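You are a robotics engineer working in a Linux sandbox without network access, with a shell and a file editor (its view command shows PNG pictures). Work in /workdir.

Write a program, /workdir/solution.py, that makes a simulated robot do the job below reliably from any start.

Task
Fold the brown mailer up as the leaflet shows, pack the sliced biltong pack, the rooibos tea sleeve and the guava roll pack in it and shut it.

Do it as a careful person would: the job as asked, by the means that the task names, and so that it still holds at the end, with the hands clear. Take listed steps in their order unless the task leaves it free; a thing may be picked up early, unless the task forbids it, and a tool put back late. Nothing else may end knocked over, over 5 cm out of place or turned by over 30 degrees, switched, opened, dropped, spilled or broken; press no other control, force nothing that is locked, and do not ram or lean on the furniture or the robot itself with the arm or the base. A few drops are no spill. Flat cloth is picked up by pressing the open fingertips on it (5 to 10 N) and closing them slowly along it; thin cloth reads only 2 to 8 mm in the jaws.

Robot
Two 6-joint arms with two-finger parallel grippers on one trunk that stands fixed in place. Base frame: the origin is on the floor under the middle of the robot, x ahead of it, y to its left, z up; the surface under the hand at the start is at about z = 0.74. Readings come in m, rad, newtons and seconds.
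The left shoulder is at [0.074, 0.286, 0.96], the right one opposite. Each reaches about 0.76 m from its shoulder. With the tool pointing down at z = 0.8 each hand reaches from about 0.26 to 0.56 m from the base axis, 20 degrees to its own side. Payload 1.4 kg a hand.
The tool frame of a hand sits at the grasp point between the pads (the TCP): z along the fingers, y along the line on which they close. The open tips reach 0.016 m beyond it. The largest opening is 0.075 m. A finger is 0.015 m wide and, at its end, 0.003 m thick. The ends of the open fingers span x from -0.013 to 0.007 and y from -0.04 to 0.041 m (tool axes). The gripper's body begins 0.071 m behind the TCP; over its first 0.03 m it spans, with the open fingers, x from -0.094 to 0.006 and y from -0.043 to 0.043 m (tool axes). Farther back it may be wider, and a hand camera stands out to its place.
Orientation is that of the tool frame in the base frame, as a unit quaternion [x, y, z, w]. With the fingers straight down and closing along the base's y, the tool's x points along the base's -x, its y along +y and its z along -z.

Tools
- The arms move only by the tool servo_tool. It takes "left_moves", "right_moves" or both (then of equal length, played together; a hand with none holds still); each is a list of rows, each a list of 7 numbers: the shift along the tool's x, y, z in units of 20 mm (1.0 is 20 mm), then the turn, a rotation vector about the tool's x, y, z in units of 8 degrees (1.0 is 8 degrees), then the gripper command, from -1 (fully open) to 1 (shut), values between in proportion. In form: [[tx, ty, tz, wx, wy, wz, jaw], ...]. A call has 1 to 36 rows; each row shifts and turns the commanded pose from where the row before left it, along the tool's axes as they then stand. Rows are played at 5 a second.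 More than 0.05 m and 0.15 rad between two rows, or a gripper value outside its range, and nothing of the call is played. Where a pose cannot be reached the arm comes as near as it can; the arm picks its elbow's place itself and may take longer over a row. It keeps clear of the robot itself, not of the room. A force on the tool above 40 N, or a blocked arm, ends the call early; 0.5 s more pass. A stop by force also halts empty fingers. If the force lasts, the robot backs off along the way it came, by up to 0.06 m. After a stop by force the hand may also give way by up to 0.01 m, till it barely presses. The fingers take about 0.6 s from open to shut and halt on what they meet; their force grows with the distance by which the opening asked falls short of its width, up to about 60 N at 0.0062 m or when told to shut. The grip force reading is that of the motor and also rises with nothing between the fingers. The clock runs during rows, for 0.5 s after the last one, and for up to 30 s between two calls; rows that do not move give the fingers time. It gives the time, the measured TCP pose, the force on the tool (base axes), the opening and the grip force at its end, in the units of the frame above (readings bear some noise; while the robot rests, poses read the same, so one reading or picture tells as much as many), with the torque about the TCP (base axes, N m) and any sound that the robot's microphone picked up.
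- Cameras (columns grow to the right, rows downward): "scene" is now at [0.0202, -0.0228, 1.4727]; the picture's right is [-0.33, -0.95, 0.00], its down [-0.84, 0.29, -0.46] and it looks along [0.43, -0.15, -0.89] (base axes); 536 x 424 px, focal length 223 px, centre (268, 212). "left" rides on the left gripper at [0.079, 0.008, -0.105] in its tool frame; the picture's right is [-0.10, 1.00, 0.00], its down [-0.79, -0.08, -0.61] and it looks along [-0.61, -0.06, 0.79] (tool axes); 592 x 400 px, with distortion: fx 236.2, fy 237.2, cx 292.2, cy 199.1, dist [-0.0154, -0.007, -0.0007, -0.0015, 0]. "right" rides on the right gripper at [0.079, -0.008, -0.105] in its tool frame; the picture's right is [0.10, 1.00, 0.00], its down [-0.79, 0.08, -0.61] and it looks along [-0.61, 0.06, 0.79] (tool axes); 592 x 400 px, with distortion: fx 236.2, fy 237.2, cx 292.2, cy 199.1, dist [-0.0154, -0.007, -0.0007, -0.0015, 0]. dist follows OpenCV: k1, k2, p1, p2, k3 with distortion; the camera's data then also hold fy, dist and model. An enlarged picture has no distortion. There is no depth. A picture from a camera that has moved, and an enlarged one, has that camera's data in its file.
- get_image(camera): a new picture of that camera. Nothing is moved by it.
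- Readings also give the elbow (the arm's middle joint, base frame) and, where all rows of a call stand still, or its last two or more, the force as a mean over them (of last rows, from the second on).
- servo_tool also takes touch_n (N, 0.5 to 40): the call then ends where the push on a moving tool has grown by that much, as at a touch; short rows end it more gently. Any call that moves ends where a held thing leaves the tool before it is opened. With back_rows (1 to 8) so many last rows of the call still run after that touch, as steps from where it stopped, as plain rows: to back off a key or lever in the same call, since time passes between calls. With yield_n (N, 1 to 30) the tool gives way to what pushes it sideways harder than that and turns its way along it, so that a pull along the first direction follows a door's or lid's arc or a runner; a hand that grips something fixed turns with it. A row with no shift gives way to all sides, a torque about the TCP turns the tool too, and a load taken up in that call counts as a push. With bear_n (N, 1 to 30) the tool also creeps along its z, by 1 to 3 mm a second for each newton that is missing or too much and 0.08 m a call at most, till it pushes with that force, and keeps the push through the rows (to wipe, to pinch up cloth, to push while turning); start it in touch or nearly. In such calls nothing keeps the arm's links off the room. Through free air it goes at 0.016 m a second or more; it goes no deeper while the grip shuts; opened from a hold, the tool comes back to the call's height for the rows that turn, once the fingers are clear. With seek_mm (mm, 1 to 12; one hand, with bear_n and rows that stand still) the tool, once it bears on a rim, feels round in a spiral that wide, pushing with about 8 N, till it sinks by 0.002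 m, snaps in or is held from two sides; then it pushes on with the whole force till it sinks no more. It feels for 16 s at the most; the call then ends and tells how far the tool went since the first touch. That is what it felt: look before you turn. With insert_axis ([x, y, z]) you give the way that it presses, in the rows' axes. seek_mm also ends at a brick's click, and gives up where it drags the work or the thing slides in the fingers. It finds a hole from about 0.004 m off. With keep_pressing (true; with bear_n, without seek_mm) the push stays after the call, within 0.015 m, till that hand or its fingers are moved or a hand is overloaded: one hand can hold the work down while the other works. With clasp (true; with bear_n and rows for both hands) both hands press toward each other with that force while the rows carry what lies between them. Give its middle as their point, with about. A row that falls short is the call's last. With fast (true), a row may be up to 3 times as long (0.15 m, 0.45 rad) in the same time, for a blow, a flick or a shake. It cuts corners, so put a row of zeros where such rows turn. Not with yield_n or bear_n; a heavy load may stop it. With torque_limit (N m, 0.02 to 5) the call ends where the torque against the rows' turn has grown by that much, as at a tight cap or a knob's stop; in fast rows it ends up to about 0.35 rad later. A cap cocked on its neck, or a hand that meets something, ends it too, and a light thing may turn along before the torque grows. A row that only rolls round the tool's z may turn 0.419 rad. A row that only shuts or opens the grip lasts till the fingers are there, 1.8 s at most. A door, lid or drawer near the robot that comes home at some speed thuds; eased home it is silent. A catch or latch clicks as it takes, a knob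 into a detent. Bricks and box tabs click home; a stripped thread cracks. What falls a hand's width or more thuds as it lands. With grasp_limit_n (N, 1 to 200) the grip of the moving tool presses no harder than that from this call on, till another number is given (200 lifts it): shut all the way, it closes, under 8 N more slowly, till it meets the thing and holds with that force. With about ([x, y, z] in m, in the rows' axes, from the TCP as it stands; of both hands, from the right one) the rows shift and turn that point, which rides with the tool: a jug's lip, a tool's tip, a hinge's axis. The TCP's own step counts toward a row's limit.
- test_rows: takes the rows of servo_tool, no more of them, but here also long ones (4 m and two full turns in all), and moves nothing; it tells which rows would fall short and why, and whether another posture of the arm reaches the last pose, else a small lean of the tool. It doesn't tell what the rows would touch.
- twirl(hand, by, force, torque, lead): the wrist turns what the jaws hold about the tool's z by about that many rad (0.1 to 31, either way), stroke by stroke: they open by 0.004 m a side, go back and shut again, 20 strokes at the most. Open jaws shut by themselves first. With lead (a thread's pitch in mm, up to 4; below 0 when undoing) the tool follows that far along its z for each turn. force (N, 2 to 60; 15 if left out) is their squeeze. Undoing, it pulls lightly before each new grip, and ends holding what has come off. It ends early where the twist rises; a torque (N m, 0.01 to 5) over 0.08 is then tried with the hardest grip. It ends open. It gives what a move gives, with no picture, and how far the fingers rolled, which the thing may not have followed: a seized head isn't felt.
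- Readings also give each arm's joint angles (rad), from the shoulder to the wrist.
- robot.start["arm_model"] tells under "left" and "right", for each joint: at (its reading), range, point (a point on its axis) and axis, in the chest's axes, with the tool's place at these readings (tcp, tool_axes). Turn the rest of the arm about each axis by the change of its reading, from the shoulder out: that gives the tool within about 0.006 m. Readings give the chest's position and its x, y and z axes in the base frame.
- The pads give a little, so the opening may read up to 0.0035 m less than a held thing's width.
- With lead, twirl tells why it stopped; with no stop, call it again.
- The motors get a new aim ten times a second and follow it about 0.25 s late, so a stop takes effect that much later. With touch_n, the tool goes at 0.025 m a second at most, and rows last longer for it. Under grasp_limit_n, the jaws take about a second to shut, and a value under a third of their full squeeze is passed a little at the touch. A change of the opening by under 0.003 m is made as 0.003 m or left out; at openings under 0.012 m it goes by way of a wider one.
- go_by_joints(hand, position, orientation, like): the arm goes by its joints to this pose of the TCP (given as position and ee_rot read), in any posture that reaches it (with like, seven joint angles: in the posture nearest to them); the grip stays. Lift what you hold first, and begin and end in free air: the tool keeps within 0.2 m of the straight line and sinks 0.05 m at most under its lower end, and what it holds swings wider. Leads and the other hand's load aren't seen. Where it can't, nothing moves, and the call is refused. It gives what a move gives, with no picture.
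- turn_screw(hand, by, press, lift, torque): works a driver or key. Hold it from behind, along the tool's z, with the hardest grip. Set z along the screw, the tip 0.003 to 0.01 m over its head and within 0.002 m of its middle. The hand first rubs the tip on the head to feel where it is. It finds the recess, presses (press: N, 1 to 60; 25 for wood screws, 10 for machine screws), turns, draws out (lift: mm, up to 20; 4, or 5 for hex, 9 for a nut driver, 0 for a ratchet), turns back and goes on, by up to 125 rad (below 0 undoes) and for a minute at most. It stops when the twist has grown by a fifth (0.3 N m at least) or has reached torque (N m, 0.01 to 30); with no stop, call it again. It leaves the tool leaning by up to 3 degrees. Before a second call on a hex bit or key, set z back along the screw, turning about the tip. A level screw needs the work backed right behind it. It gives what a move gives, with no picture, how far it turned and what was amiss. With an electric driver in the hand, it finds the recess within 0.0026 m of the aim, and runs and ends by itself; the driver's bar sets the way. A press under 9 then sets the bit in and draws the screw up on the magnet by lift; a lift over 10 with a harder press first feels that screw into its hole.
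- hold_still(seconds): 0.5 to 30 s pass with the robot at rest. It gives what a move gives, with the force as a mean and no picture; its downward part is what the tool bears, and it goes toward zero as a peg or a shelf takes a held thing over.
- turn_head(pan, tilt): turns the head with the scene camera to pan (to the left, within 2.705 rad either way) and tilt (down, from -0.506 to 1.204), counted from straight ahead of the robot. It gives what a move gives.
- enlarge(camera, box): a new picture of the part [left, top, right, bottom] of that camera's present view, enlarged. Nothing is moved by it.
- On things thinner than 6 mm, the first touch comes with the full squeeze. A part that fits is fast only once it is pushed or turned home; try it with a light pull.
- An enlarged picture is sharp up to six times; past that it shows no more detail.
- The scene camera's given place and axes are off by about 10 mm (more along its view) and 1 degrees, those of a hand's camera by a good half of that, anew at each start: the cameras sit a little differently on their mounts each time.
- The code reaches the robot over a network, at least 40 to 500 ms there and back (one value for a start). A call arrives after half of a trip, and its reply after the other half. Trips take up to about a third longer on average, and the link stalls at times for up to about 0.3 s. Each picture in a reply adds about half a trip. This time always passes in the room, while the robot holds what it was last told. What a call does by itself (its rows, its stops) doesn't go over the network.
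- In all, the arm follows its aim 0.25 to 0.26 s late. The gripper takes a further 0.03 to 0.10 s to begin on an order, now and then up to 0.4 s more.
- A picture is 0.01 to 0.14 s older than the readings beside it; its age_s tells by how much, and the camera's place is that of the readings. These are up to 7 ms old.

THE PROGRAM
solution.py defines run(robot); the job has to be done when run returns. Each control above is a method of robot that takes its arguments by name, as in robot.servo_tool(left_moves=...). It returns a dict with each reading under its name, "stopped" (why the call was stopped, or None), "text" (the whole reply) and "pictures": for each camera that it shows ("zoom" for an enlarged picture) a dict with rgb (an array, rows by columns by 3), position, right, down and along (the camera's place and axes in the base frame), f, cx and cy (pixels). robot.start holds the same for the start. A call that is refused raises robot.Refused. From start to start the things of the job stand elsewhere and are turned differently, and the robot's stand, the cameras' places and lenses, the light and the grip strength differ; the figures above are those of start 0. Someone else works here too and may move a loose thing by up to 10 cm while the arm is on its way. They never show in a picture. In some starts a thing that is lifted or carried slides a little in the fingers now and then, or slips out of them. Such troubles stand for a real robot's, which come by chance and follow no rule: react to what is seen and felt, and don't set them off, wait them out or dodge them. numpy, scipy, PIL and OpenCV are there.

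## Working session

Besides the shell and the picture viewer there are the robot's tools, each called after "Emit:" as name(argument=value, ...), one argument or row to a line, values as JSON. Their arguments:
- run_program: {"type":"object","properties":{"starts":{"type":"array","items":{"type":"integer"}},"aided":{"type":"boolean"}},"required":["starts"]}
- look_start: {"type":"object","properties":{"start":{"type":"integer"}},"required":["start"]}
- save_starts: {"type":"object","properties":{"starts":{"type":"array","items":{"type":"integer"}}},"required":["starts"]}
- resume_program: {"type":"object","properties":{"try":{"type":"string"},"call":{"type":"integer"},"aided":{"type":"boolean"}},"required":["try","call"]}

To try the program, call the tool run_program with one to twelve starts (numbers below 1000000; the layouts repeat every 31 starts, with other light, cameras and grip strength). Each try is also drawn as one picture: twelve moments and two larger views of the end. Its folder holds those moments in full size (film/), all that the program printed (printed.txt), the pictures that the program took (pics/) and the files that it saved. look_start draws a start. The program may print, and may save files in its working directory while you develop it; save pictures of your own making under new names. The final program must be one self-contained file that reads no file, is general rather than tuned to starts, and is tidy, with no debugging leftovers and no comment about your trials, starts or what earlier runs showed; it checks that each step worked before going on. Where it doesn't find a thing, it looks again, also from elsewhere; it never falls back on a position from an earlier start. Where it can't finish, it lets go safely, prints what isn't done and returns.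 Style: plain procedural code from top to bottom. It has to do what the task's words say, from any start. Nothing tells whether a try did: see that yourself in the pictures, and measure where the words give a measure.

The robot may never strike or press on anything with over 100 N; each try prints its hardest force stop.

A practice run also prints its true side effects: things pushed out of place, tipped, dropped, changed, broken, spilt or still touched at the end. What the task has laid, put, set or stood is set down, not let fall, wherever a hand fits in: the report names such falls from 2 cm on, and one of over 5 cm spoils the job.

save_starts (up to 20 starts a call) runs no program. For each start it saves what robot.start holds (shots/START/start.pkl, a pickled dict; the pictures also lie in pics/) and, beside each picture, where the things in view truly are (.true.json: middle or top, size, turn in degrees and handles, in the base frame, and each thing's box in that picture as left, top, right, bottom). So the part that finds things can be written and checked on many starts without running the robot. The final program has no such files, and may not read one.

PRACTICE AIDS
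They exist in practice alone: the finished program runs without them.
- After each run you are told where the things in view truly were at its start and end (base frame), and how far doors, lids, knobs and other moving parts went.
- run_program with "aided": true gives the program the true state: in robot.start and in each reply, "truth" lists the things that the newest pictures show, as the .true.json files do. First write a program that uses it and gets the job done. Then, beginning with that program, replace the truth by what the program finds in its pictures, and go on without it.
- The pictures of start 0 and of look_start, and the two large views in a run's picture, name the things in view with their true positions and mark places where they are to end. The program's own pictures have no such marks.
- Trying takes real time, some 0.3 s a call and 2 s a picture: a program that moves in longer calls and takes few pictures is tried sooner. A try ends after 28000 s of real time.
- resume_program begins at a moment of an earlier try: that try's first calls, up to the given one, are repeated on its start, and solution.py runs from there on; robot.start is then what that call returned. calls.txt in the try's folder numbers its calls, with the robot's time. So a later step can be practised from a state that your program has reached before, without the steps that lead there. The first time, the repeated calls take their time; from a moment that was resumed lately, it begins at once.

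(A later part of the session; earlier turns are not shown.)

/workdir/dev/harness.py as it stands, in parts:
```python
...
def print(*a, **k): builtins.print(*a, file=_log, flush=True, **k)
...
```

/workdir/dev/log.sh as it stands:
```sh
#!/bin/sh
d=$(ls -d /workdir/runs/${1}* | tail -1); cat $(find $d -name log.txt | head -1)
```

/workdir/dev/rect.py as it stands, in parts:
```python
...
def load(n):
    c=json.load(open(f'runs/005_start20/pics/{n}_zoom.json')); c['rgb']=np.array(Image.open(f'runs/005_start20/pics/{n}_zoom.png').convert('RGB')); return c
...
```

```bash
cd /workdir && cat src/b_motion.py src/d_setup.py
```

```text
# ---------------------------------------------------------------- moving

STIFFNESS = vec(80, 80, 80, 13, 10, 10)
FRICTION = vec(0.15, 0.65, 0.45, 0.35, 0.35, 0.3)
NO_PUSH = np.zeros(6)


def call(name, **arguments):
    reply = getattr(job['robot'], name)(**arguments)
    if 'left_position' in reply:
        job['reply'] = reply
    return reply


def read_pose(hand):
    reply = job['reply']
    return pose(room_point(reply[hand + '_position']), Rotation.from_quat(reply[hand + '_ee_rot']).as_matrix())


def read_joints(hand):
    return inverse(hand, read_pose(hand))[0]


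def read_width(hand):
    return job['reply'][hand + '_width'] * 1000


def hand_pose(hand):
    return true_pose(hand, read_joints(hand))


def take_over(hand):
    """Go on from where the arm now is."""
    q = read_joints(hand)
    width = job[hand]['width'] if hand in job else read_width(hand)
    job[hand] = {'sent': read_pose(hand), 'q': q, 'aim': q, 'drag': np.zeros(6), 'width': width, 'push': NO_PUSH}


def stretches(hand, way, by_joints):
    """The stretches of a way, each as (start, end) with a pose or joint angles, an opening and a push."""
    arm = job[hand]
    places = [(arm['q'] if by_joints else true_pose(hand, arm['q']), arm['width'], arm['push'])]
    for frame, width, push in way:
        places.append((joints_for(hand, frame)[0] if by_joints else frame, width, push))
    return list(zip(places, places[1:]))


def between(hand, start, end, part):
    """Joint readings, opening and push part way along a stretch."""
    if start[0].ndim == 1:
        q = start[0] + (end[0] - start[0]) * part
    else:
        q = joints_for(hand, nudged(start[0], change_of(start[0], end[0]) * part))[0]
    q = np.clip(q, JOINT_LOW + 1, JOINT_HIGH - 1)
    return q, start[1] + (end[1] - start[1]) * part, start[2] + (end[2] - start[2]) * part


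def rows_needed(hand, start, end, speed):
    frames = [forward(hand, between(hand, start, end, part)[0]) for part in (0, 0.25, 0.5, 0.75, 1)]
    changes = np.array([change_of(a, b) for a, b in zip(frames, frames[1:])])
    length = max(np.linalg.norm(changes[:, :3], axis=1).sum() + 2 * np.linalg.norm(end[2] - start[2]),
                 2.5 * np.linalg.norm(changes[:, 3:], axis=1).sum())
    return max(1, int(np.ceil(length * 5 / speed)))


def command_for(hand, q, width, push):
    """The pose to send so that the soft, sticky joints come to q and push with that force (N) and moment (N m)."""
    arm = job[hand]
    aim = q.copy()
    if push.any():
        slopes = jacobian(hand, q)
        aim += np.degrees((np.degrees(slopes[:3].T @ push[:3] / 1000) + slopes[3:].T @ push[3:]) / STIFFNESS)
    drag = np.clip(arm['drag'] + (aim - arm['aim']) / 0.1, -1, 1)
    arm.update(q=q, aim=aim, drag=drag, width=width, push=push)
    return forward(hand, np.clip(aim + FRICTION * drag, JOINT_LOW, JOINT_HIGH)), width


def move(ways, speed=100, by_joints=False, **options):
    """Take each hand through its list of (pose, opening, push), all hands in step, at about speed mm/s."""
    count = max(map(len, ways.values()))
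    parts = {hand: stretches(hand, way + way[-1:] * (count - len(way)), by_joints) for hand, way in ways.items()}
    steps = []
    for i in range(count):
        n = max(rows_needed(hand, *parts[hand][i], speed) for hand in ways)
        steps += [{hand: command_for(hand, *between(hand, *parts[hand][i], (k + 1) / n)) for hand in ways}
                  for k in range(n)]
    fast = speed > 110
    rows = {hand: [] for hand in ways}
    for step in steps:
        changes = {hand: change_of(job[hand]['sent'], step[hand][0]) for hand in ways}
        size = max(max(np.linalg.norm(c[:3]) / 48, np.linalg.norm(c[3:]) / 8.3) for c in changes.values())
        n = max(1, int(np.ceil(size / (3 if fast else 1))))
        for hand, change in changes.items():
            for _ in range(n):
                back = job[hand]['sent'][:3, :3].T
                jaw = np.clip(1 - 2 * step[hand][1] / 75, -1, 1)
                rows[hand].append(np.r_[back @ change[:3] / n / 20, back @ change[3:] / n / 8, jaw].tolist())
                job[hand]['sent'] = nudged(job[hand]['sent'], change / n)
    if fast:
        options['fast'] = True
    for first in range(0, len(rows[hand]), 36):
        reply = call('servo_tool', **{h + '_moves': rows[h][first:first + 36] for h in ways}, **options)
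        if reply['stopped'] or 'out of reach' in reply['text']:
            for hand in HANDS if reply['stopped'] else ways:
                take_over(hand)
            return False
    return True


def aim(point, lean, camera, width=0.0, finger=0, push=(0, 0, 0), frame=np.eye(4)):
    """A waypoint that puts the fingertips at a point of some frame.

    The fingers lean from straight down by the vector lean (degrees, toward x and y), and the camera's side
    of the hand faces the bearing camera.  With finger 1 or -1, the point is for that finger's pad.
    """
    axes = turn(lean[1], -lean[0], 0) @ turn(0, 0, camera + 180) @ FLIP
    tool = pose(point, axes) @ pose((0, -finger * width / 2, -16))
    return frame @ tool, float(width), np.r_[frame[:3, :3] @ vec(*push), 0, 0, 0]


# ---------------------------------------------------------------- getting ready

def own_side(hand, x, y, z, lean_x=0, lean_in=0, camera=180, width=0):
    """A waypoint in the room, given as for the left hand and mirrored for the right one."""
    s = -SIDE[hand]
    return aim((x, s * y, z), (lean_x, -s * lean_in), s * camera, width)


def wake_up():
    """Send both arms to a known pose beside the work and turn the head to the table."""
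    for hand in HANDS:
        frame = own_side(hand, 330, 330, 190)[0]
        call('go_by_joints', hand=hand, position=((frame[:3, 3] + (0, 0, TABLE_HEIGHT)) / 1000).tolist(),
             orientation=Rotation.from_matrix(frame[:3, :3]).as_quat().tolist(),
             like=job['reply'][hand + '_joint angles'])
        take_over(hand)
        q = inverse(hand, frame)[0]
        job[hand].update(sent=frame, q=q, aim=q)
    call('turn_head', pan=0.0, tilt=1.1)


def calibrate():
    """Look at the flat blank from many postures to learn where the hands truly are."""
    views = []
    for posture in ((330, 140, 120, 0, 0, 180), (400, 120, 90, 0, 25, 90), (450, 130, 100, 25, 15, 130),
                    (330, 100, 70, 0, 45, 180), (430, 150, 90, -10, 10, 60), (390, 110, 60, 35, 15, 170)):
        move({hand: [own_side(hand, *posture)] for hand in HANDS}, 250, by_joints=True)
        for hand in HANDS:
            views.append(photo(hand))
            observe(views[-1])
    return views
```

```bash
cd /workdir && cat src/e_fold.py
```

```text
# ---------------------------------------------------------------- poses at the box

def shaped(angles):
    """The panels' frames in the box's frame, with some creases at other angles than they now are."""
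    return panel_frames({**the_box(), 'x': 0, 'y': 0, 'yaw': 0, **angles})


def at_box(point, lean=(0, 0), width=0.0, finger=0, push=(0, 0, 0), camera=270):
    """A waypoint in the box's frame.  With the usual camera bearing, finger is -1 on the right and 1 on the left."""
    return aim(point, lean, camera, width, finger, push, box_frame(the_box()))


def outward(hand):
    return 90 - 90 * SIDE[hand]


def inward(hand):
    return 90 + 90 * SIDE[hand]


def eased(waypoint, back=0.0, up=0.0, width=None):
    """A waypoint without its push, drawn back along the fingers and raised."""
    frame = pose((0, 0, up)) @ waypoint[0] @ pose((0, 0, -back))
    return frame, waypoint[1] if width is None else float(width), NO_PUSH


def here(hand):
    return true_pose(hand, job[hand]['q']), job[hand]['width'], NO_PUSH


def reaching(y):
    """How far a hand leans forward to reach so far back on the blank."""
    return np.interp(the_box()['x'] + y, (405, 495, 560), (0, 14, 32))


def holding(hand, x, y, push):
    """Shut fingers pressing the card down."""
    return at_box((x, y, THICK), (-22 * SIDE[hand], np.interp(the_box()['x'] + y, (440, 500, 560), (2, 8, 22))), push=push)


def go_to(targets, height=60):
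    """Take hands up from where they are and across to points above their targets."""
    def above(waypoint):
        return eased(waypoint, up=max(0, height - apply(waypoint[0], (0, 0, 16))[2]))
    move({hand: [here(hand), above(here(hand)), above(target)] for hand, target in targets.items()}, 250, by_joints=True)


def grip(hand, ready, squeeze=200, depth=55):
    """Come along the fingers to a pose and shut them hard."""
    go_to({hand: eased(ready, depth)}, 100)
    move({hand: [eased(ready, depth), ready, eased(ready, width=0)]}, 100, grasp_limit_n=squeeze)
    T('pinched', [hand])


def let_go(hand, width=36, depth=55):
    move({hand: [eased(here(hand), width=width)] * 2 + [eased(here(hand), depth, width=width)]}, 100)


# ---------------------------------------------------------------- starting the creases

def pad_on_edge(hand, crease, panel, point, angle, gap, push):
    """The pad of the open hand's outer finger at the end of a panel; the push is along the panel, off it and down."""
    s = SIDE[hand]
    frame = shaped({crease: angle})[panel]
    tip = apply(frame, (s * (point[0] + gap), point[1], -THICK / 2))
    force = -s * push[0] * frame[:3, 0] + push[1] * frame[:3, 2] - vec(0, 0, push[2])
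    return at_box(tip, (-9 * s, reaching(point[1])), 45, -s, force)


def lift_edge(hand, crease, panel, point, resists, press, top):
    """Raise a flat panel by the friction of a pad pressed against its end, far enough to leave a gap under it."""
    s, other = SIDE[hand], OTHER[hand]

    def pad(angle, gap, *push):
        return pad_on_edge(hand, crease, panel, point, angle, gap, push or (0, 0, 0))
    held = holding(other, -45 * s, point[1], (s * press / 2, 0, -12))
    go_to({other: held, hand: pad(0, 8)}, 90)
    move({other: [eased(held, up=8), eased(held, up=2), held],
          hand: [eased(pad(0, 9), up=12), eased(pad(0, 9), up=5), pad(0, 9, 0, 0, 6)]}, 100)
    T('down', HANDS)
    felt_top(hand, 0, -s); felt_top(other, THICK)
    move({hand: [pad(0, -2, press, 0, 3), pad(0, -2, press, 0, 0)]}, 40)
    T('pressed', [hand])
    move({hand: [pad(angle, -2, press, resists * min(1, angle / 10), 0) for angle in np.linspace(0, top, 7)[1:]]}, 40)
    T('lifted', [hand])
    move({hand: [pad(top, 0), pad(0.8 * top, 18)]}, 80)


def felt_top(hand, height, finger=0):
    """Update the belief from a fingertip that rests on something of known height."""
    def tip(mean):
        return apply(true_pose(hand, read_joints(hand), mean), (0, finger * read_width(hand) / 2, 16))[2]
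    mean, spread = job['mean'], job['spread']
    slopes = np.array([(tip(mean + 0.01 * e) - tip(mean)) * 100 for e in np.eye(len(mean))])
    print('   felt', hand, round(tip(mean) - height, 1), 'sd', round(np.sqrt(slopes @ spread @ slopes), 1))
    spread = spread + np.diag(np.isin(np.arange(len(mean)), PART[hand].start + 8) * 2.0 ** 2)
    gain = spread @ slopes / (slopes @ spread @ slopes + 1)
    job['mean'] = mean + gain * (height - tip(mean))
    job['spread'] = spread - np.outer(gain, slopes @ spread)


def behind_edge(hand, panel, point, angles, gap=0.0, force=0.0):
    """Shut fingertips under the end of a raised panel or, once that is steep, against its outer face."""
    s = SIDE[hand]
    frame = shaped(angles)[panel]
    slope = 90 + np.degrees(np.arctan2(-frame[0, 0], s * frame[2, 0]))
    steep = max(slope, 55)
    tip = (apply(frame, (s * point[0], point[1], -THICK / 2))
           - np.interp(slope, (15, 90), (9, 15)) * vec(s * cos(steep), 0, sin(steep))
           + (3 + gap) * vec(s * sin(steep), 0, -cos(steep)))
    tip[2] = max(tip[2], 2.5)
    lean = np.interp(slope, (20, 90, 170), (32, 20, 10))
    forward_lean = max(reaching(point[1]), np.interp(slope, (20, 60), (0, 22)) if the_box()['back'] > 45 else 0)
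    return at_box(tip, (-s * lean, forward_lean), push=force * (frame[:3, 2] - vec(s * max(0, cos(slope)), 0, 0)))


def crease_back_ear(hand):
    """Lay a back ear over onto its wall, so that it stands up when let go."""
    ear = hand + ' back ear'
    lift_edge(hand, ear, ear, (157, 90), 1.5, 4.6, 54)
    T('let go'); use_truth()
    start = the_box()[ear]

    def behind(angle, gap=0.0, force=0.0):
        return behind_edge(hand, ear, (157, 90), {ear: angle}, gap, force)
    ready = behind(start, 12)
    move({hand: [eased(ready, 15), eased(ready, 5)]}, 100)
    move({hand: [ready] + [behind(angle, 0, min(2, (angle - start) / 10)) for angle in np.linspace(start, 178, 10)]
          + [behind(178, 0, 3)]}, 70)
    move({hand: [behind(angle) for angle in (165, 135, 105)] + [eased(behind(85, 10), up=25)]}, 150)
    expect({ear: 90}, 8)
    T(ear); use_truth()


def start_side(hand):
    lift_edge(hand, hand + ' top', hand + ' inner', (253.6, 0), 1.9, 5.5, 56)
    T('side'); use_truth()


# ---------------------------------------------------------------- the front wall

def on_back_ear(hand, angle, slant, width=0.0, moment=0.0, down=0.0):
    """A firm grip on a back ear with the wall at some angle; the fingers lean by that angle less the slant."""
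    lean = angle - slant
    spot = apply(shaped({'back': angle})['back'], (SIDE[hand] * 100, 61.5 + 38, 29))
    frame, width, push = at_box(spot + 12 * vec(0, sin(lean), -cos(lean)), (0, lean), width, push=(0, 0, -down))
    push[3:] = box_frame(the_box())[:3, 0] * (moment + down * (spot[1] - 61.5) / 1000)
    return frame, width, push


def turn_back_wall(hand, slant, end, down=(0, 0)):
    start = the_box()['back']
    move({hand: [on_back_ear(hand, start + (end - start) * part, slant, 0, min(0.3, part), np.interp(part, (0, 1), down))
                 for part in np.linspace(0, 1, 6)[1:]]}, 60)
    expect({'back': end}, 2); T('turned', HANDS); SH(-70)


def behind_front(angle, gap=0.0, force=0.0):
    """The right hand's shut fingertips under the front wall's edge or, once that is steep, against its outer face."""
    frame = shaped({'front': angle})['front']
    steep = max(angle, 58)
    tip = (apply(frame, (25, -133, -THICK / 2)) - np.interp(angle, (15, 90), (11, 15)) * vec(0, -cos(steep), sin(steep))
           + (3 + gap) * vec(0, -sin(steep), -cos(steep)))
    return at_box(tip, (-22, np.interp(angle, (30, 90, 170), (30, 10, 0))), camera=outward('right'),
                  push=force * (frame[:3, 2] + vec(0, max(0, cos(angle)), 0)))


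def crease_front_wall():
    """Press the front wall down over the floor and keep it there a while, so that it stands up when let go."""
    held = at_box((0, 25, THICK), (-20, 25), push=(0, 0, -14))
    go_to({'right': held}, 100)
    move({'right': [eased(held, up=15), eased(held, up=2), held]}, 100)
    grip('left', on_back_ear('left', 0, -8, 36))
    turn_back_wall('left', -8, 46)
    move({'left': [on_back_ear('left', 20, -8)] * 2, 'right': [held, eased(held, 60)]}, 80); T('back', HANDS)
    expect({'x': FX, 'y': FY, 'yaw': -90, 'back': 20}, 3)
    move({'left': [on_back_ear('left', 20, -8)]}, 80); T('carried', ['left']); SH(-20)
    let_go('left'); T('rest'); SH(-20)
    def under(y, force=0.0):
        return at_box((25, y, 5), (-22, np.interp(y, (-140, -113), (22, 32))), camera=outward('right'), push=(0, force, 0))
    held = holding('left', -25, -15, (0, -2, -14))
    go_to({'right': under(-140), 'left': held}, 90)
    move({'right': [eased(under(-140), up=15), under(-140), under(-113)]}, 100); T('under', ['right']); SH(-20)
    move({'left': [eased(holding('left', -25, -10, (0, 0, 0)), up=32), eased(held, up=2), held],
          'right': [under(-113), under(-113, 2), under(-113, 3)]}, 60); T('held', HANDS); SH(-20)
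    move({'right': [behind_front(angle, 0, 4) for angle in np.linspace(35, 85, 5)] + [behind_front(60), behind_front(35, 5)]}, 70); T('stage 1', HANDS); SH(-20)
    use_truth()
    held = holding('left', -25, 42, (0, -2, -14))
    move({'left': [eased(here('left'), up=10), eased(held, up=10), held]}, 100)
    move({'right': [behind_front(angle, 0, min(4.3, (angle - 40) / 10)) for angle in np.linspace(40, 150, 9)]
          + [behind_front(152, 0, 8), at_box((25, -13, 31), (-22, 0), push=(0, 4, -20), camera=outward('right'))]}, 60); T('stage 2', HANDS); SH(-20)
    for _ in range(HOLD):
        call('hold_still', seconds=30); T('hold')
    move({'right': [behind_front(angle) for angle in (150, 130, 105)] + [eased(behind_front(80, 10), up=25)]}, 120); T('front'); SH(-20)
    use_truth()
FX, FY, HOLD = 455, 30, 2


def on_front_wall(hand, angle, width=0.0, down=0.0):
    """A firm grip on the front wall."""
    s = SIDE[hand]
    return at_box((s * 45, -61.5 - 34 * cos(angle), 34 * sin(angle)), (-32 * s, 90 - angle), width,
                  push=(0, 0, -down), camera=outward(hand))


def round_front_ear(hand, angle, gap=0.0, force=0.0):
    """The open hand's far finger on the outer face of a front ear."""
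    s, ear = SIDE[hand], hand + ' front ear'
    frame = shaped({ear: angle})[ear]
    tip = apply(frame, (s * 142, -85, -THICK / 2 - gap - np.interp(angle, (0, 90, 170), (8, 4, 0))))
    return at_box(tip, (-32 * s, 0), 70, s, force * frame[:3, 2], inward(hand))


def take_front_wall(hand):
    grip(hand, on_front_wall(hand, the_box()['front'], 36), depth=60)
    move({hand: [on_front_wall(hand, 91, down=12)]}, 60)
    expect({'front': 90}, 2)


def crease_front_ear(hand):
    """While the other hand holds the front wall, swing its ear round and pinch the two together."""
    s, ear = SIDE[hand], hand + ' front ear'
    start = the_box()[ear]
    ready = round_front_ear(hand, start, 18)
    go_to({hand: ready}, 100)
    move({hand: [eased(ready, up=70), ready]}, 100)
    move({hand: [round_front_ear(hand, angle, 0, 1.7) for angle in np.linspace(start, 165, 10)]}, 70); T('swept', HANDS); SH(-90, 50)
    move({hand: [round_front_ear(hand, angle, 4) for angle in (145, 125, 100, 75)]
          + [eased(round_front_ear(hand, 70, 8), up=70)]}, 120)
    expect({ear: 90}, 8); T(ear); use_truth()


def fold_front_ears():
    take_front_wall('right')
    move({'left': [eased(here('left'), 90)]}, 150)
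    crease_front_ear('left')
    take_front_wall('left')
    let_go('right', depth=70); use_truth()
    crease_front_ear('right')
    expect({'x': NX, 'y': NY, 'yaw': -90}, 3)
    move({'right': [own_side('right', 380, 230, 130)]}, 250, by_joints=True)
    move({'left': [on_front_wall('left', 91), on_front_wall('left', 91), on_front_wall('left', 91, down=8)]}, 100); T('carried'); use_truth()
NX, NY = 340, 0


# ---------------------------------------------------------------- the back wall and the sides

def raise_back_wall():
    """Turn the back wall upright hand over hand by its ears; the left hand is left holding it and the box."""
    start = the_box()['back']
    grip('right', on_back_ear('right', start, start, 36))
    turn_back_wall('right', start, 49, (0, 6)); use_truth()
    let_go('left', depth=70); T('left off'); use_truth()
    grip('left', on_back_ear('left', the_box()['back'], 53, 36))
    let_go('right')
    turn_back_wall('left', 53, 90, (6, 12))


def on_side(hand, outer, bend, width=0.0, force=0.0):
    """The leading finger on the outer face of a side's inner wall, with the side raised and its end bent over."""
    s = SIDE[hand]
    frame = shaped({hand + ' outer': outer, hand + ' top': bend / 2, hand + ' inner': bend / 2})[hand + ' inner']
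    tip = apply(frame, (s * np.interp(bend, (25, 90), (238, 231)), -4, -THICK / 2 - np.interp(bend, (0, 90), (4, 0))))
    return at_box(tip, (-s * np.interp(bend, (0, 90, 150), (24, 10, 0)), 22), width, s, force * frame[:3, 2])


def roll(hand):
    s = SIDE[hand]
    outer, top, inner = (f'{hand} {name}' for name in ('outer', 'top', 'inner'))
    start = the_box()

    def behind(angle, gap=0.0, force=0.0):
        return behind_edge(hand, inner, (253.6, 0), {outer: angle, top: start[top] + 5 * force,
                                                     inner: start[inner] + 4 * force}, gap, force)
    ready = behind(start[outer], 12)
    go_to({hand: eased(ready, 15)}, 100)
    move({hand: [eased(ready, 15), eased(ready, 5)]}, 100)
    way = [ready] + [behind(angle, 0, min(1.2, (angle - start[outer]) / 10)) for angle in np.linspace(start[outer], 60, 7)]
    way += [on_side(hand, 75, 22, 0, 1.2), on_side(hand, 90, 25, 0, 2)]
    way += [on_side(hand, 90, bend, width, 2.8) for bend, width in
            ((35, 29), (50, 72), (70, 70), (90, 68), (110, 66), (130, 52), (145, 42), (158, 38))]
    move({hand: way + [at_box((s * 93, -4, 12), (0, 22), 38)]}, 80); T('rolled', HANDS)
    move({hand: [at_box((s * 99.7, -4, 12), (0, 22), 0)] * 7}, 60, grasp_limit_n=45); T('squeezed', [hand])
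    checkpoint()
```

```bash
cd /workdir && cat src/c_vision.py
```

```text
# ---------------------------------------------------------------- seeing

def camera_axes(picture):
    u, _, v = np.linalg.svd(np.c_[picture['right'], picture['down'], picture['along']])
    return u @ v


def mount(hand):
    """The pose that a hand's camera is said to have in the tool's frame."""
    s = -SIDE[hand]
    axes = camera_axes({'right': (-0.099 * s, 0.995, 0.0), 'down': (-0.785, -0.078 * s, -0.614),
                        'along': (-0.611, -0.061 * s, 0.789)})
    return pose((79, 8 * s, -105), axes)


def camera_pose(view, mean):
    if view['source'] == 'scene':
        return nudged(view['given'], mean[PART['scene']])
    hand = view['source']
    return true_pose(hand, view['q'], mean) @ nudged(mount(hand), mean[PART[hand]][9:15])


def make_view(source, picture):
    """A picture without distortion, with its colour maps and what is needed to place its camera."""
    rgb = np.ascontiguousarray(picture['rgb'])
    lens = np.array([[picture['f'], 0, picture['cx'] - 0.5],
                     [0, picture.get('fy', picture['f']), picture['cy'] - 0.5], [0, 0, 1]])
    if 'dist' in picture:
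        rgb = cv2.undistort(rgb, lens, np.array(picture['dist'], float))
    smooth = cv2.GaussianBlur(rgb.astype(np.float32), (0, 0), 0.8)
    log = np.log(smooth + 6)
    view = {'source': source, 'rgb': rgb, 'lens': lens, 'light': smooth.mean(2),
            'warm': log[..., 0] - log[..., 2], 'green': 2 * log[..., 1] - log[..., 0] - log[..., 2],
            'red over blue': smooth[..., 0] - smooth[..., 2],
            'given': pose(room_point(picture['position']), camera_axes(picture))}
    if source != 'scene':
        view['q'] = read_joints(source)
    view['edges'] = card_edges(view)
    return view


def photo(source):
    return make_view(source, call('get_image', camera=source)['pictures'][source])


def project(view, camera, points):
    local = (points - camera[:3, 3]) @ camera[:3, :3] @ view['lens'].T
    return local[..., :2] / np.maximum(local[..., 2:], 1), local[..., 2]


def sample(image, pixels):
    pixels = pixels.astype(np.float32)
    return cv2.remap(image, pixels[:, :1], pixels[:, 1:], cv2.INTER_LINEAR, borderMode=cv2.BORDER_REPLICATE)[:, 0]


def card_edges(view):
    """Pixels where brown card borders on the blue table, and the outward normal at each."""
    warm, green, light = view['warm'], view['green'], view['light']
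    du, dv = (cv2.Sobel(view['red over blue'], cv2.CV_32F, *order) / 8 for order in ((1, 0), (0, 1)))
    slope = np.hypot(du, dv)
    v, u = (index[:32000] + 3 for index in np.nonzero(((slope > 3) & (warm > -0.25))[3:-3, 3:-3]))
    if not len(u):
        return np.zeros((0, 2)), np.zeros((0, 2))
    pixels = np.c_[u, v].astype(float)
    normals = -np.c_[du[v, u], dv[v, u]] / slope[v, u][:, None]
    before, here, after = sample(slope, pixels - normals), slope[v, u], sample(slope, pixels + normals)
    keep = (here >= before) & (here > after)
    pixels += normals * np.clip((before - after) / (2 * np.minimum(before - 2 * here + after, -1e-3)),
                                -0.5, 0.5)[:, None]
    for distance in (2.5, 4.5):
        inside = pixels - distance * normals
        keep &= (sample(warm, inside) > 0.12) & (sample(green, inside) > -0.04) & (sample(light, inside) > 30)
    keep &= np.min([sample(warm, pixels + distance * normals) for distance in (2, 3.5, 5, 7)], 0) < -0.12
    return pixels[keep], normals[keep]


def rim_of(outlines, step=2.5):
    """Points along closed outlines, and the direction at each."""
    points, directions = [], []
    for outline in outlines:
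        for a, b in zip(outline, outline[1:] + outline[:1]):
            a, b = vec(*a, 0), vec(*b, 0)
            n = int(round(np.linalg.norm(b - a) / step))
            points += [a + (b - a) * (k + 0.5) / n for k in range(n)]
            directions += [unit(b - a) for _ in range(n)]
    return np.array(points), np.array(directions)


RIMS = {name: rim_of([panel[3]] + (SLOTS if name == 'floor' else [])) for name, panel in PANELS.items()}


def paint(mask, view, camera, corners, value):
    """Fill the picture of a flat shape, cut off where it passes behind the camera."""
    depths = (corners - camera[:3, 3]) @ camera[:3, 2] - 10
    kept = []
    for a, b, near, far in zip(corners, np.roll(corners, -1, 0), depths, np.roll(depths, -1)):
        if near > 0:
            kept.append(a)
        if near * far < 0:
            kept.append(a + (b - a) * near / (near - far))
    if len(kept) > 2:
        pixels = project(view, camera, np.array(kept))[0]
        cv2.fillPoly(mask, [np.round(pixels * 16).astype(np.int32)], value, shift=4)


def silhouette(view, camera, box):
    """Points of the box's outline in a view: their panels, places, pixels and outward normals."""
    mask = np.zeros(view['light'].shape, np.uint8)
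    panels, points, ahead = [], [], []
    for index, (name, frame) in enumerate(panel_frames(box).items()):
        face = THICK / 2 * np.sign((camera[:3, 3] - frame[:3, 3]) @ frame[:3, 2])
        for outline, value in [(PANELS[name][3], 1)] + [(slot, 0) for slot in SLOTS if name == 'floor']:
            paint(mask, view, camera, apply(frame, [(x, y, face) for x, y in outline]), value)
        rim, directions = RIMS[name]
        panels.append(np.full(len(rim), index))
        points.append(apply(frame, rim + (0, 0, face)))
        ahead.append(apply(frame, rim + directions + (0, 0, face)))
    panels, points = np.concatenate(panels), np.vstack(points)
    pixels, depths = project(view, camera, points)
    along = project(view, camera, np.vstack(ahead))[0] - pixels
    normals = np.c_[along[:, 1], -along[:, 0]] / (np.linalg.norm(along, axis=1)[:, None] + 1e-9)
    one, other = (sample(mask.astype(np.float32), pixels + s * 1.8 * normals) for s in (1, -1))
    normals[one > other] *= -1
    keep = (abs(one - other) > 0.5) & (depths > 20) & (pixels > -40).all(1) & (pixels < vec(*mask.shape[::-1]) + 40).all(1)
    return panels[keep], points[keep], pixels[keep], normals[keep]


def carried_by():
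    """Which creases each panel turns with."""
    table = np.zeros((len(PANELS), len(CREASES)))
    for row, name in enumerate(PANELS):
        while name != 'floor':
            table[row, CREASES.index(name)] = 1
            name = PANELS[name][0]
    return table


CARRIED_BY = carried_by()


def pixel_slopes(view, camera, box, panels, points, normals):
    """How far outline points move along their normals for a unit change of the camera and of the box."""
    here = project(view, camera, points)[0]
    pull = np.array([((project(view, camera, points + 0.01 * e)[0] - here) * normals).sum(1) * 100
                     for e in np.eye(3)]).T
    frames = panel_frames(box)
    columns = [-pull, -np.radians(np.cross(points - camera[:3, 3], pull)), pull[:, :2],
               np.radians(np.cross(points - frames['floor'][:3, 3], pull))[:, 2]]
    for index, name in enumerate(CREASES):
        _, point, axis, _ = PANELS[name]
        lever = np.cross(points - apply(frames[name], (*point, 0)), pull)
        columns.append(np.radians(lever @ frames[name][:3, :3] @ vec(*axis, 0)) * CARRIED_BY[panels, index])
    return np.column_stack(columns)


def changed(camera, box, change):
    return nudged(camera, change[:6]), {key: box[key] + value for key, value in zip(BOX_KEYS, change[6:])}


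def match_outline(view, camera, box, spread, change, scale):
    """Refine a change of camera and box till the box's outline lies on the picture's edges."""
    edges, edge_normals = view['edges']
    prior = np.linalg.inv(spread)
    weight, hits = prior, 0
    for scale in np.maximum(scale * 0.72 ** np.arange(int(np.log(scale) / 0.33) + 4), 1):
        state = changed(camera, box, change)
        panels, points, pixels, normals = silhouette(view, *state)
        if min(len(pixels), len(edges)) < 10:
            break
        distances, nearest = cKDTree(np.c_[pixels, normals * (2 * scale + 4)]).query(
            np.c_[edges, edge_normals * (2 * scale + 4)])
        close = distances < 3 * scale + 4
        nearest = nearest[close]
        misses = ((pixels[nearest] - edges[close]) * normals[nearest]).sum(1)
        slopes = pixel_slopes(view, *state, panels[nearest], points[nearest], normals[nearest])
        trust = 1 / (1 + (misses / scale) ** 2) ** 2 / (3 * scale) ** 2
        weight = slopes.T @ (slopes * trust[:, None]) + prior
        change = change - np.linalg.solve(weight, slopes.T @ (trust * misses) + prior @ change)
        hits = int((abs(misses) < 1.5).sum())
    return change, np.linalg.inv(weight), hits


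def best_guess(view, camera, box, spread):
    """Of many likely changes of camera and box, the one whose outline lies nearest to the picture's edges."""
    edges, edge_normals = view['edges']
    panels, points, pixels, normals = (part[::2] for part in silhouette(view, camera, box))
    if min(len(pixels), len(edges)) < 10:
        return np.zeros(len(spread)), 1
    height, width = view['light'].shape
    nearness = np.empty((8, height + 2, width + 2), np.float32)
    for k in range(8):
        free = np.ones((height, width), np.uint8)
        u, v = np.round(edges[edge_normals @ vec(cos(45 * k), sin(45 * k)) > 0.8]).astype(int).T
        free[v, u] = 0
        nearness[k] = np.pad(np.exp(-cv2.distanceTransform(free, cv2.DIST_L2, 3) ** 2 / 72), 1)
    sectors = np.round(np.degrees(np.arctan2(normals[:, 1], normals[:, 0])) / 45).astype(int) % 8
    draws = np.random.default_rng(0).normal(size=(4000, len(spread))) * np.linspace(0, 1.5, 4000)[:, None] ** 0.3
    tries = draws @ np.linalg.cholesky(spread).T
    du, dv = (tries @ pixel_slopes(view, camera, box, panels, points, np.tile(e, (len(points), 1))).T
              for e in np.eye(2))
    u = np.clip(np.round(pixels[:, 0] + du), -1, width).astype(int) + 1
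    v = np.clip(np.round(pixels[:, 1] + dv), -1, height).astype(int) + 1
    scores = nearness[sectors, v, u].sum(1)
    return tries[scores.argmax()], float(np.clip(np.median(np.hypot(du, dv)), 3, 12))


def observe(view, least=0.4):
    """Update the belief from a view of the box; tells whether the box's outline was found in it."""
    mean, spread = job['mean'], job['spread']
    camera, box = camera_pose(view, mean), the_box()
    link = np.zeros((25, len(mean)))
    link[6:, PART['box']] = np.eye(19)
    for i in range(len(mean))[PART[view['source']]]:
        link[:6, i] = change_of(camera, camera_pose(view, mean + 0.01 * np.eye(len(mean))[i])) * 100
    jitter = 0.1 if view['source'] == 'scene' else 1.0
    doubt = link @ spread @ link.T + np.diag(np.r_[jitter * vec(0.8, 0.8, 0.8, 0.25, 0.25, 0.25), [0.01] * 19] ** 2)
    guess, scale = best_guess(view, camera, box, doubt)
    change, after, hits = max((match_outline(view, camera, box, doubt, start, scale) for start in (0 * guess, guess)),
                              key=lambda result: result[2] - result[0] @ np.linalg.solve(doubt, result[0]))
    view['fit'] = changed(camera, box, change) + (hits, change, np.sqrt(np.diag(doubt)))
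    if hits < max(40, least * len(view['edges'][0])):
        return False
    gain = spread @ link.T @ np.linalg.inv(doubt)
    job['mean'] = mean + gain @ change
    job['spread'] = spread - gain @ (doubt - after) @ gain.T
    return True
```

View /workdir/pics/leaf.png

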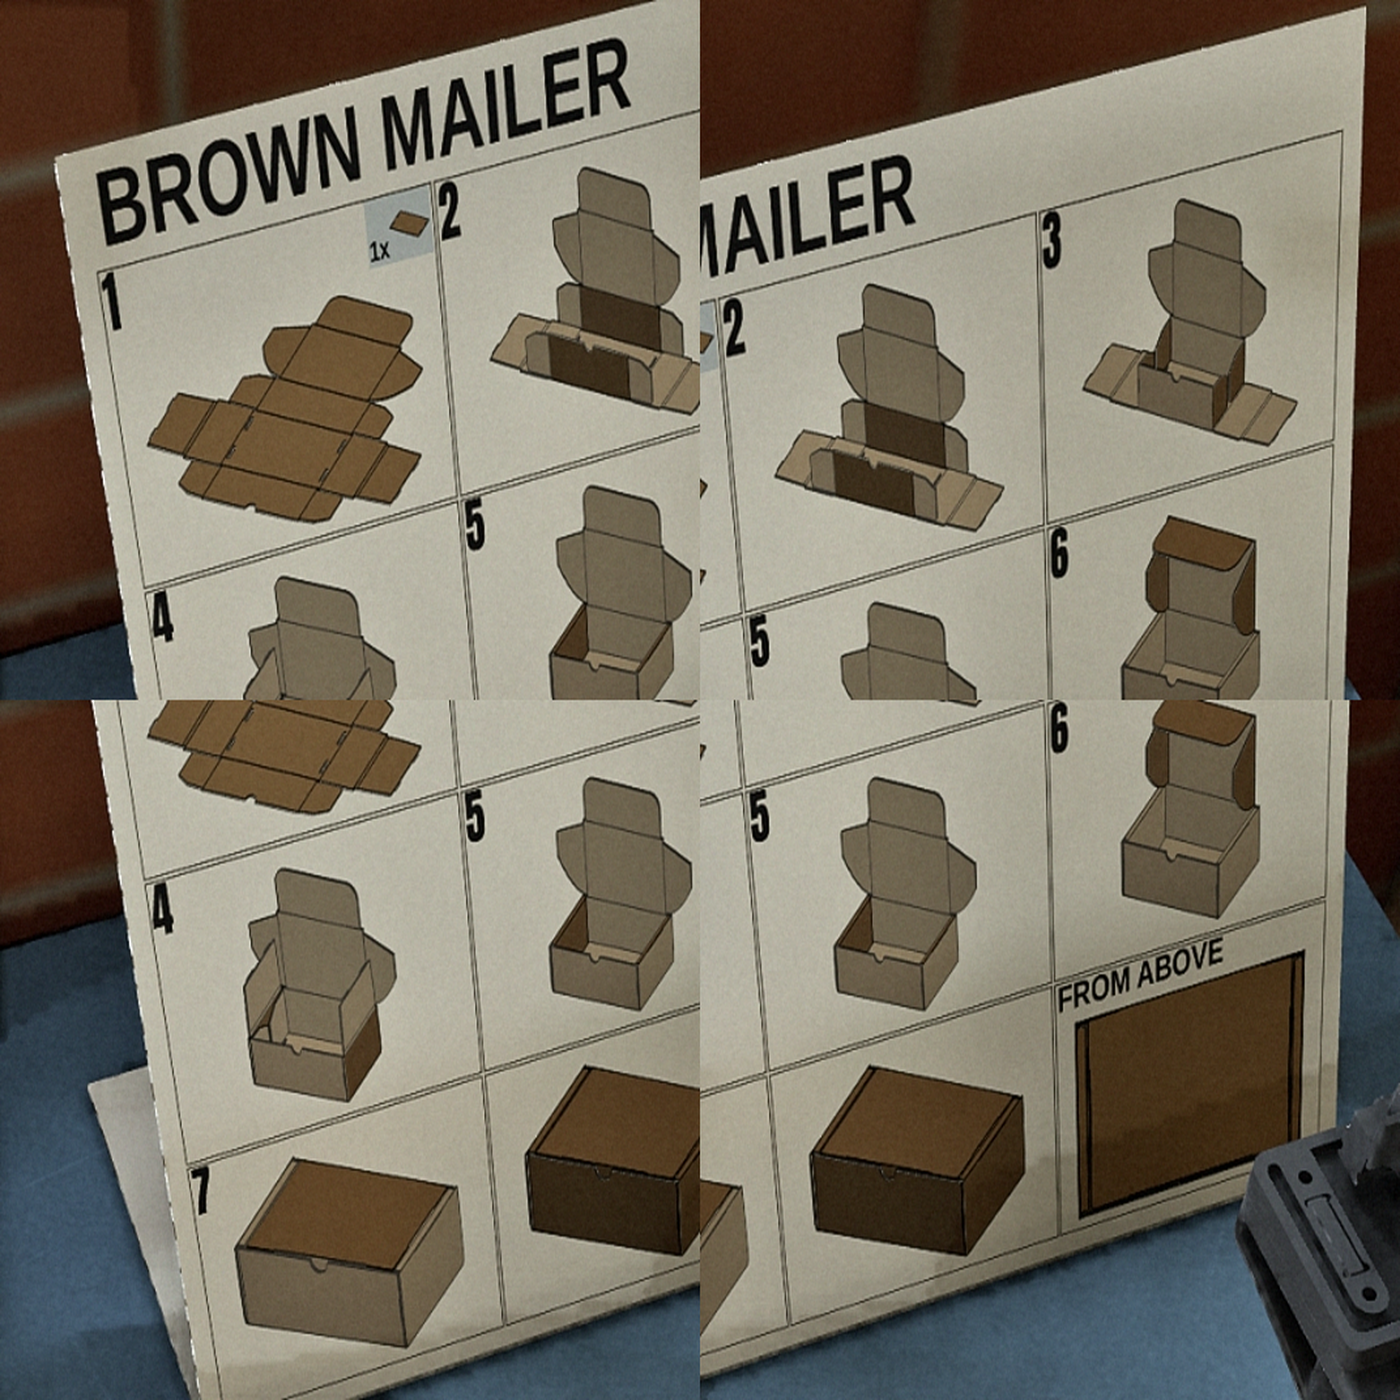

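```bash
cd /workdir && ls runs | tail -12; for r in 043 044 045 046; do echo == $r; dev/log.sh $r; done; cat runs/045*/calls.txt | tail -8; grep -il "click" -r runs/*/printed.txt runs/*/calls.txt runs/*/*.txt | head; python - <<'E'
import pickle
s=pickle.load(open('shots/29/start.pkl','rb')); print(s.keys()); print(s['text'][:1500])
E
```

```text
035_start29
036_start29
037_start29
038_start29
039_start29
040_start29
041_start29
042_start29
043_start29
044_start29
045_start29
046_start29
== 043
[96] rolled (350,-6,-89.8) front=88 back=89 lid=-6 Lt=14 Li=2 Lfe=88 Lbe=90 Ro=89 Rt=98 Ri=56 Rfe=90 Rbe=90 | l tip[-99.4  33.7  34.4] e[ 1.4 -5.5  4.6] F[-0.1 -2.1 12.3] w2.1 | r tip[87.   1.1 18.4] e[-5.6  4.7  6.2] F[0.1 0.5 2.2] w37.7
[97] squeezed (350,-5,-90.0) front=88 back=90 lid=-6 Lt=14 Li=2 Lfe=88 Lbe=91 Ro=90 Rt=70 Ri=110 Rfe=90 Rbe=90 | r tip[100.    0.7  18.5] e[-0.5  3.9  6.3] F[ 0.1 -0.1  2.2] w8.6
[98] free (350,-5,-90.0) front=88 back=90 lid=-6 Lt=14 Li=2 Lfe=88 Lbe=91 Ro=90 Rt=70 Ri=108 Rfe=90 Rbe=90 | r tip[99.1 -4.2 95.8] e[-1.5 -0.8  0.7] F[-0.  -1.7 -1.6] w29.4
[100] press 5 (337,42,-102.8) front=88 back=91 lid=-13 Lt=14 Li=2 Lfe=88 Lbe=110 Ro=90 Rt=70 Ri=108 Rfe=90 Rbe=90 Rw=-17 | r tip[193.9  78.4 118.9] e[52.6 34.9 43.5] F[21.9  4.1 23.3] w25.5
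[101] press 10 (337,42,-102.8) front=88 back=91 lid=-14 Lt=14 Li=2 Lfe=88 Lbe=110 Ro=90 Rt=70 Ri=108 Rfe=90 Rbe=90 Rw=-18 | r tip[193.7  80.2 118.1] e[52.5 36.5 42.6] F[22.9  5.2 27.6] w25.5
  ![102] stopped in row 3 (right hand): the force on the tool passed its limit at 43 N (the readings are from after the stop); the commanded pose is now the measured one []
[102] press 20 (338,41,-103.5) front=88 back=91 lid=-12 Lt=14 Li=2 Lfe=88 Lbe=112 Ro=90 Rt=70 Ri=108 Rfe=90 Rbe=90 Rw=-3 | r tip[199.1  85.3 122.9] e[0. 0. 0.] F[0.7 0.2 2.1] w25.0
  ![103] stopped in row 18 (right hand): the force on the tool passed its limit at 42 N (the readings are from after the stop); the commanded pose is now the measured one []
[103] press 28 (341,71,-103.5) front=88 back=90 lid=-16 Lt=14 Li=2 Lfe=88 Lbe=120 Ro=90 Rt=50 Ri=63 Rfe=90 Rbe=89 Rw=-3 | r tip[181.4  95.5 100.1] e[0. 0. 0.] F[ 2.2 -0.6  3.5] w25.0
[104] free (324,99,-117.5) front=92 back=89 lid=-16 Lt=14 Li=2 Lfe=88 Lbe=134 Ro=90 Rt=50 Ri=63 Rfe=90 Rbe=89 Rw=-15 | r tip[181.7 130.  108.1] e[12.6 16.3 13. ] F[4.8 6.1 5.5] w23.9
== checkpoint 104  t=272
[106] all free (326,112,-120.8) front=92 back=78 lid=5 Lt=14 Li=2 Lfe=88 Lbe=91 Ro=90 Rt=50 Ri=63 Rfe=88 Rbe=89 Rw=-15
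== checkpoint 106  t=274
== 044
[96] rolled (350,-6,-89.8) front=88 back=89 lid=-6 Lt=14 Li=2 Lfe=88 Lbe=90 Ro=89 Rt=98 Ri=55 Rfe=90 Rbe=90 | l tip[-99.4  33.8  34.4] e[ 1.3 -5.5  4.6] F[-0.3 -1.8 12.4] w2.1 | r tip[86.6  0.6 18.3] e[-6.   4.2  6.2] F[ 0.2 -0.   2.1] w38.5
[97] squeezed (350,-5,-90.0) front=88 back=90 lid=-6 Lt=14 Li=2 Lfe=88 Lbe=91 Ro=90 Rt=69 Ri=111 Rfe=90 Rbe=90 | r tip[99.7  0.  18.1] e[-0.8  3.3  6. ] F[ 1.2 -1.5  1.3] w8.6
[98] free (349,-5,-90.0) front=88 back=90 lid=-6 Lt=14 Li=2 Lfe=88 Lbe=91 Ro=51 Rt=52 Ri=58 Rfe=87 Rbe=89 | r tip[ 99.3 -10.3  88.9] e[-1.3  0.2  0.8] F[-0.7 -1.3 -1.7] w29.4
[100] press 3 (349,-5,-90.0) front=88 back=90 lid=-6 Lt=14 Li=2 Lfe=88 Lbe=91 Ro=46 Rt=56 Ri=64 Rfe=87 Rbe=89 | r tip[ 98.4 -10.6  76.4] e[-0.5 -0.1  1.3] F[-1.  -0.3  4.7] w0.0
[101] press 8 (349,-5,-90.0) front=88 back=90 lid=-6 Lt=14 Li=2 Lfe=88 Lbe=91 Ro=46 Rt=56 Ri=64 Rfe=87 Rbe=89 | r tip[ 99.3 -10.3  76.1] e[0.4 0.2 1.1] F[ 0.3 -2.  10.3] w0.0
[102] press 14 (349,-5,-90.0) front=88 back=90 lid=-6 Lt=14 Li=2 Lfe=88 Lbe=91 Ro=46 Rt=56 Ri=64 Rfe=88 Rbe=89 | r tip[ 99.1 -10.7  76.1] e[ 0.1 -0.2  1. ] F[ 1.4 -2.  18.6] w0.0
[103] press 20 (350,-5,-90.0) front=88 back=90 lid=-6 Lt=14 Li=2 Lfe=88 Lbe=91 Ro=46 Rt=56 Ri=64 Rfe=90 Rbe=90 | r tip[ 99.2 -12.3  76.1] e[ 0.1 -0.9  1.1] F[ 1.7 -1.5 24.7] w0.0
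[104] free (350,-5,-90.0) front=88 back=90 lid=-6 Lt=14 Li=2 Lfe=88 Lbe=91 Ro=45 Rt=52 Ri=58 Rfe=87 Rbe=90 | r tip[ 99.6 -11.8  95.2] e[ 0.5 -0.4  0.1] F[-1.1  1.6 -2.1] w0.0
== checkpoint 104  t=266
[106] all free (348,-5,-90.9) tilt(6, 7) front=88 back=90 lid=-6 Lt=14 Li=2 Lfe=88 Lbe=90 Ro=45 Rt=52 Ri=58 Rfe=87 Rbe=90
== checkpoint 106  t=269
== 045
[96] rolled (350,-6,-89.7) front=88 back=89 lid=-6 Lt=14 Li=2 Lfe=88 Lbe=90 Ro=89 Rt=98 Ri=55 Rfe=90 Rbe=90 | l tip[-99.4  33.8  34.4] e[ 1.3 -5.5  4.6] F[-0.7 -2.2 12.4] w2.1 | r tip[86.3  0.5 17.5] e[-6.2  4.2  5.4] F[0.  1.3 1.8] w38.5
[97] squeezed (350,-5,-90.3) front=88 back=89 lid=-6 Lt=13 Li=2 Lfe=88 Lbe=91 Ro=90 Rt=78 Ri=102 Rfe=90 Rbe=90 | r tip[100.3  -0.   17.1] e[-0.3  2.7  5. ] F[-0.5 -0.   0.9] w8.6
== checkpoint 97  t=257
[98] light (350,-5,-90.3) front=88 back=89 lid=-6 Lt=13 Li=2 Lfe=88 Lbe=91 Ro=90 Rt=78 Ri=102 Rfe=90 Rbe=90 | r tip[100.2   0.1  17.1] e[-0.4  2.8  2. ] F[-0.7 -0.2 -1.5] w8.6
41.9
[99] down 8 (350,-5,-90.3) front=88 back=89 lid=-6 Lt=13 Li=2 Lfe=88 Lbe=91 Ro=90 Rt=79 Ri=102 Rfe=90 Rbe=90 | r tip[101.4  -0.4  17.1] e[0.7 2.3 2. ] F[ 2.1 -0.3 11.8] w8.6
[100] down 15 (350,-5,-90.3) front=88 back=89 lid=-6 Lt=13 Li=2 Lfe=88 Lbe=91 Ro=90 Rt=79 Ri=102 Rfe=90 Rbe=90 | r tip[102.4  -0.   17.4] e[1.7 2.8 2.3] F[ 1.3 -2.2 19. ] w8.6
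[101] down 22 (350,-5,-90.3) front=88 back=89 lid=-6 Lt=13 Li=2 Lfe=88 Lbe=91 Ro=90 Rt=79 Ri=101 Rfe=90 Rbe=90 | r tip[105.   -1.   15.1] e[4.2 1.9 0. ] F[ 0.8 -3.4 27.2] w8.6
[102] down 28 (350,-5,-90.3) front=88 back=90 lid=-6 Lt=13 Li=2 Lfe=88 Lbe=91 Ro=90 Rt=79 Ri=101 Rfe=90 Rbe=90 | r tip[106.3  -4.1  13.3] e[ 5.4 -1.1 -1.7] F[ 2.5 -3.3 31. ] w8.6
[104] free (350,-6,-90.3) front=88 back=90 lid=-6 Lt=13 Li=2 Lfe=88 Lbe=91 Ro=90 Rt=80 Ri=100 Rfe=90 Rbe=90 | r tip[99.   0.3 16.7] e[-0.6  3.   1.6] F[ 0.4 -0.7  0.1] w29.6
== 046
[98] up (350,-6,-90.0) front=88 back=89 lid=-6 Lt=13 Li=2 Lfe=88 Lbe=91 Ro=90 Rt=80 Ri=100 Rfe=90 Rbe=90 | r tip[ 96.3  -8.7 103.8] e[-2.3  3.7  3.7] F[-0.9  0.6 -1.5] w29.6
  ![99] None ['the right forearm leant on something, up to 10 N']
[99] in (358,-9,-86.0) front=88 back=90 lid=-10 Lt=13 Li=2 Lfe=88 Lbe=86 Ro=90 Rt=80 Ri=100 Rfe=90 Rbe=90 | r tip[18.7 17.4 55.3] e[-6.8 16.5 24.9] F[ 2.  -3.9  2.9] w74.9
  ![102] None ['right hand out of reach, approached as far as the arm can: row 5 (row 5: the arm would meet the other arm; short by 0.003 m and 0.0 rad)', 'the right forearm leant on something, up to 8 N']
[102] away (358,-10,-85.9) front=88 back=90 lid=-5 Lt=13 Li=2 Lfe=88 Lbe=86 Lw=-3 Ro=90 Rt=80 Ri=100 Rfe=90 Rbe=90 | r tip[ 23.4 -13.  110.4] e[0. 0. 0.] F[ 1.1 -0.8 -1.6] w74.9
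97 256.6 s servo_tool
98 258.1 s servo_tool
99 259.2 s servo_tool
100 260.3 s servo_tool
101 261.4 s servo_tool
102 262.5 s servo_tool
103 264.2 s servo_tool
104 265.7 s servo_tool
dict_keys(['stopped', 'text', 'clock', 'left_position', 'left_ee_rot', 'left_contact_force', 'left_moment', 'left_width', 'left_gripper_force', 'left_joint angles', 'left_elbow', 'right_position', 'right_ee_rot', 'right_contact_force', 'right_moment', 'right_width', 'right_gripper_force', 'right_joint angles', 'right_elbow', 'chest position', 'chest axes', 'head pan, tilt', 'pictures', 'arm_model'])
clock: 0.0
left_position: [0.3199, 0.101, 0.9522]
left_ee_rot: [0.001, 1.0, 0.001, 0.004]
left_contact_force: [0.6, -0.8, -0.4]
left_moment: [-0.01, -0.02, -0.02]
left_width: 0.0749
left_gripper_force: 0.1
left_joint angles: [0.583, 0.349, 0.0, 1.524, 1.264, 1.576, 0.581]
left_elbow: [0.152, 0.2389, 1.2079]
right_position: [0.2957, -0.1564, 0.9769]
right_ee_rot: [0.0, 1.0, 0.004, 0.002]
right_contact_force: [0.6, 0.1, 0.0]
right_moment: [-0.02, 0.01, -0.07]
right_width: 0.0749
right_gripper_force: 0.1
right_joint angles: [0.471, 0.154, 0.0, 1.67, 1.309, 1.566, 0.471]
right_elbow: [0.114, -0.2729, 1.2211]
chest position: [-0.0, 0.0001, 0.9601]
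chest axes: [[1.0, -0.0002, 0.0], [0.0002, 1.0, 0.0], [0.0, 0.0, 1.0]]
head pan, tilt: [-0.143, 1.007]
```

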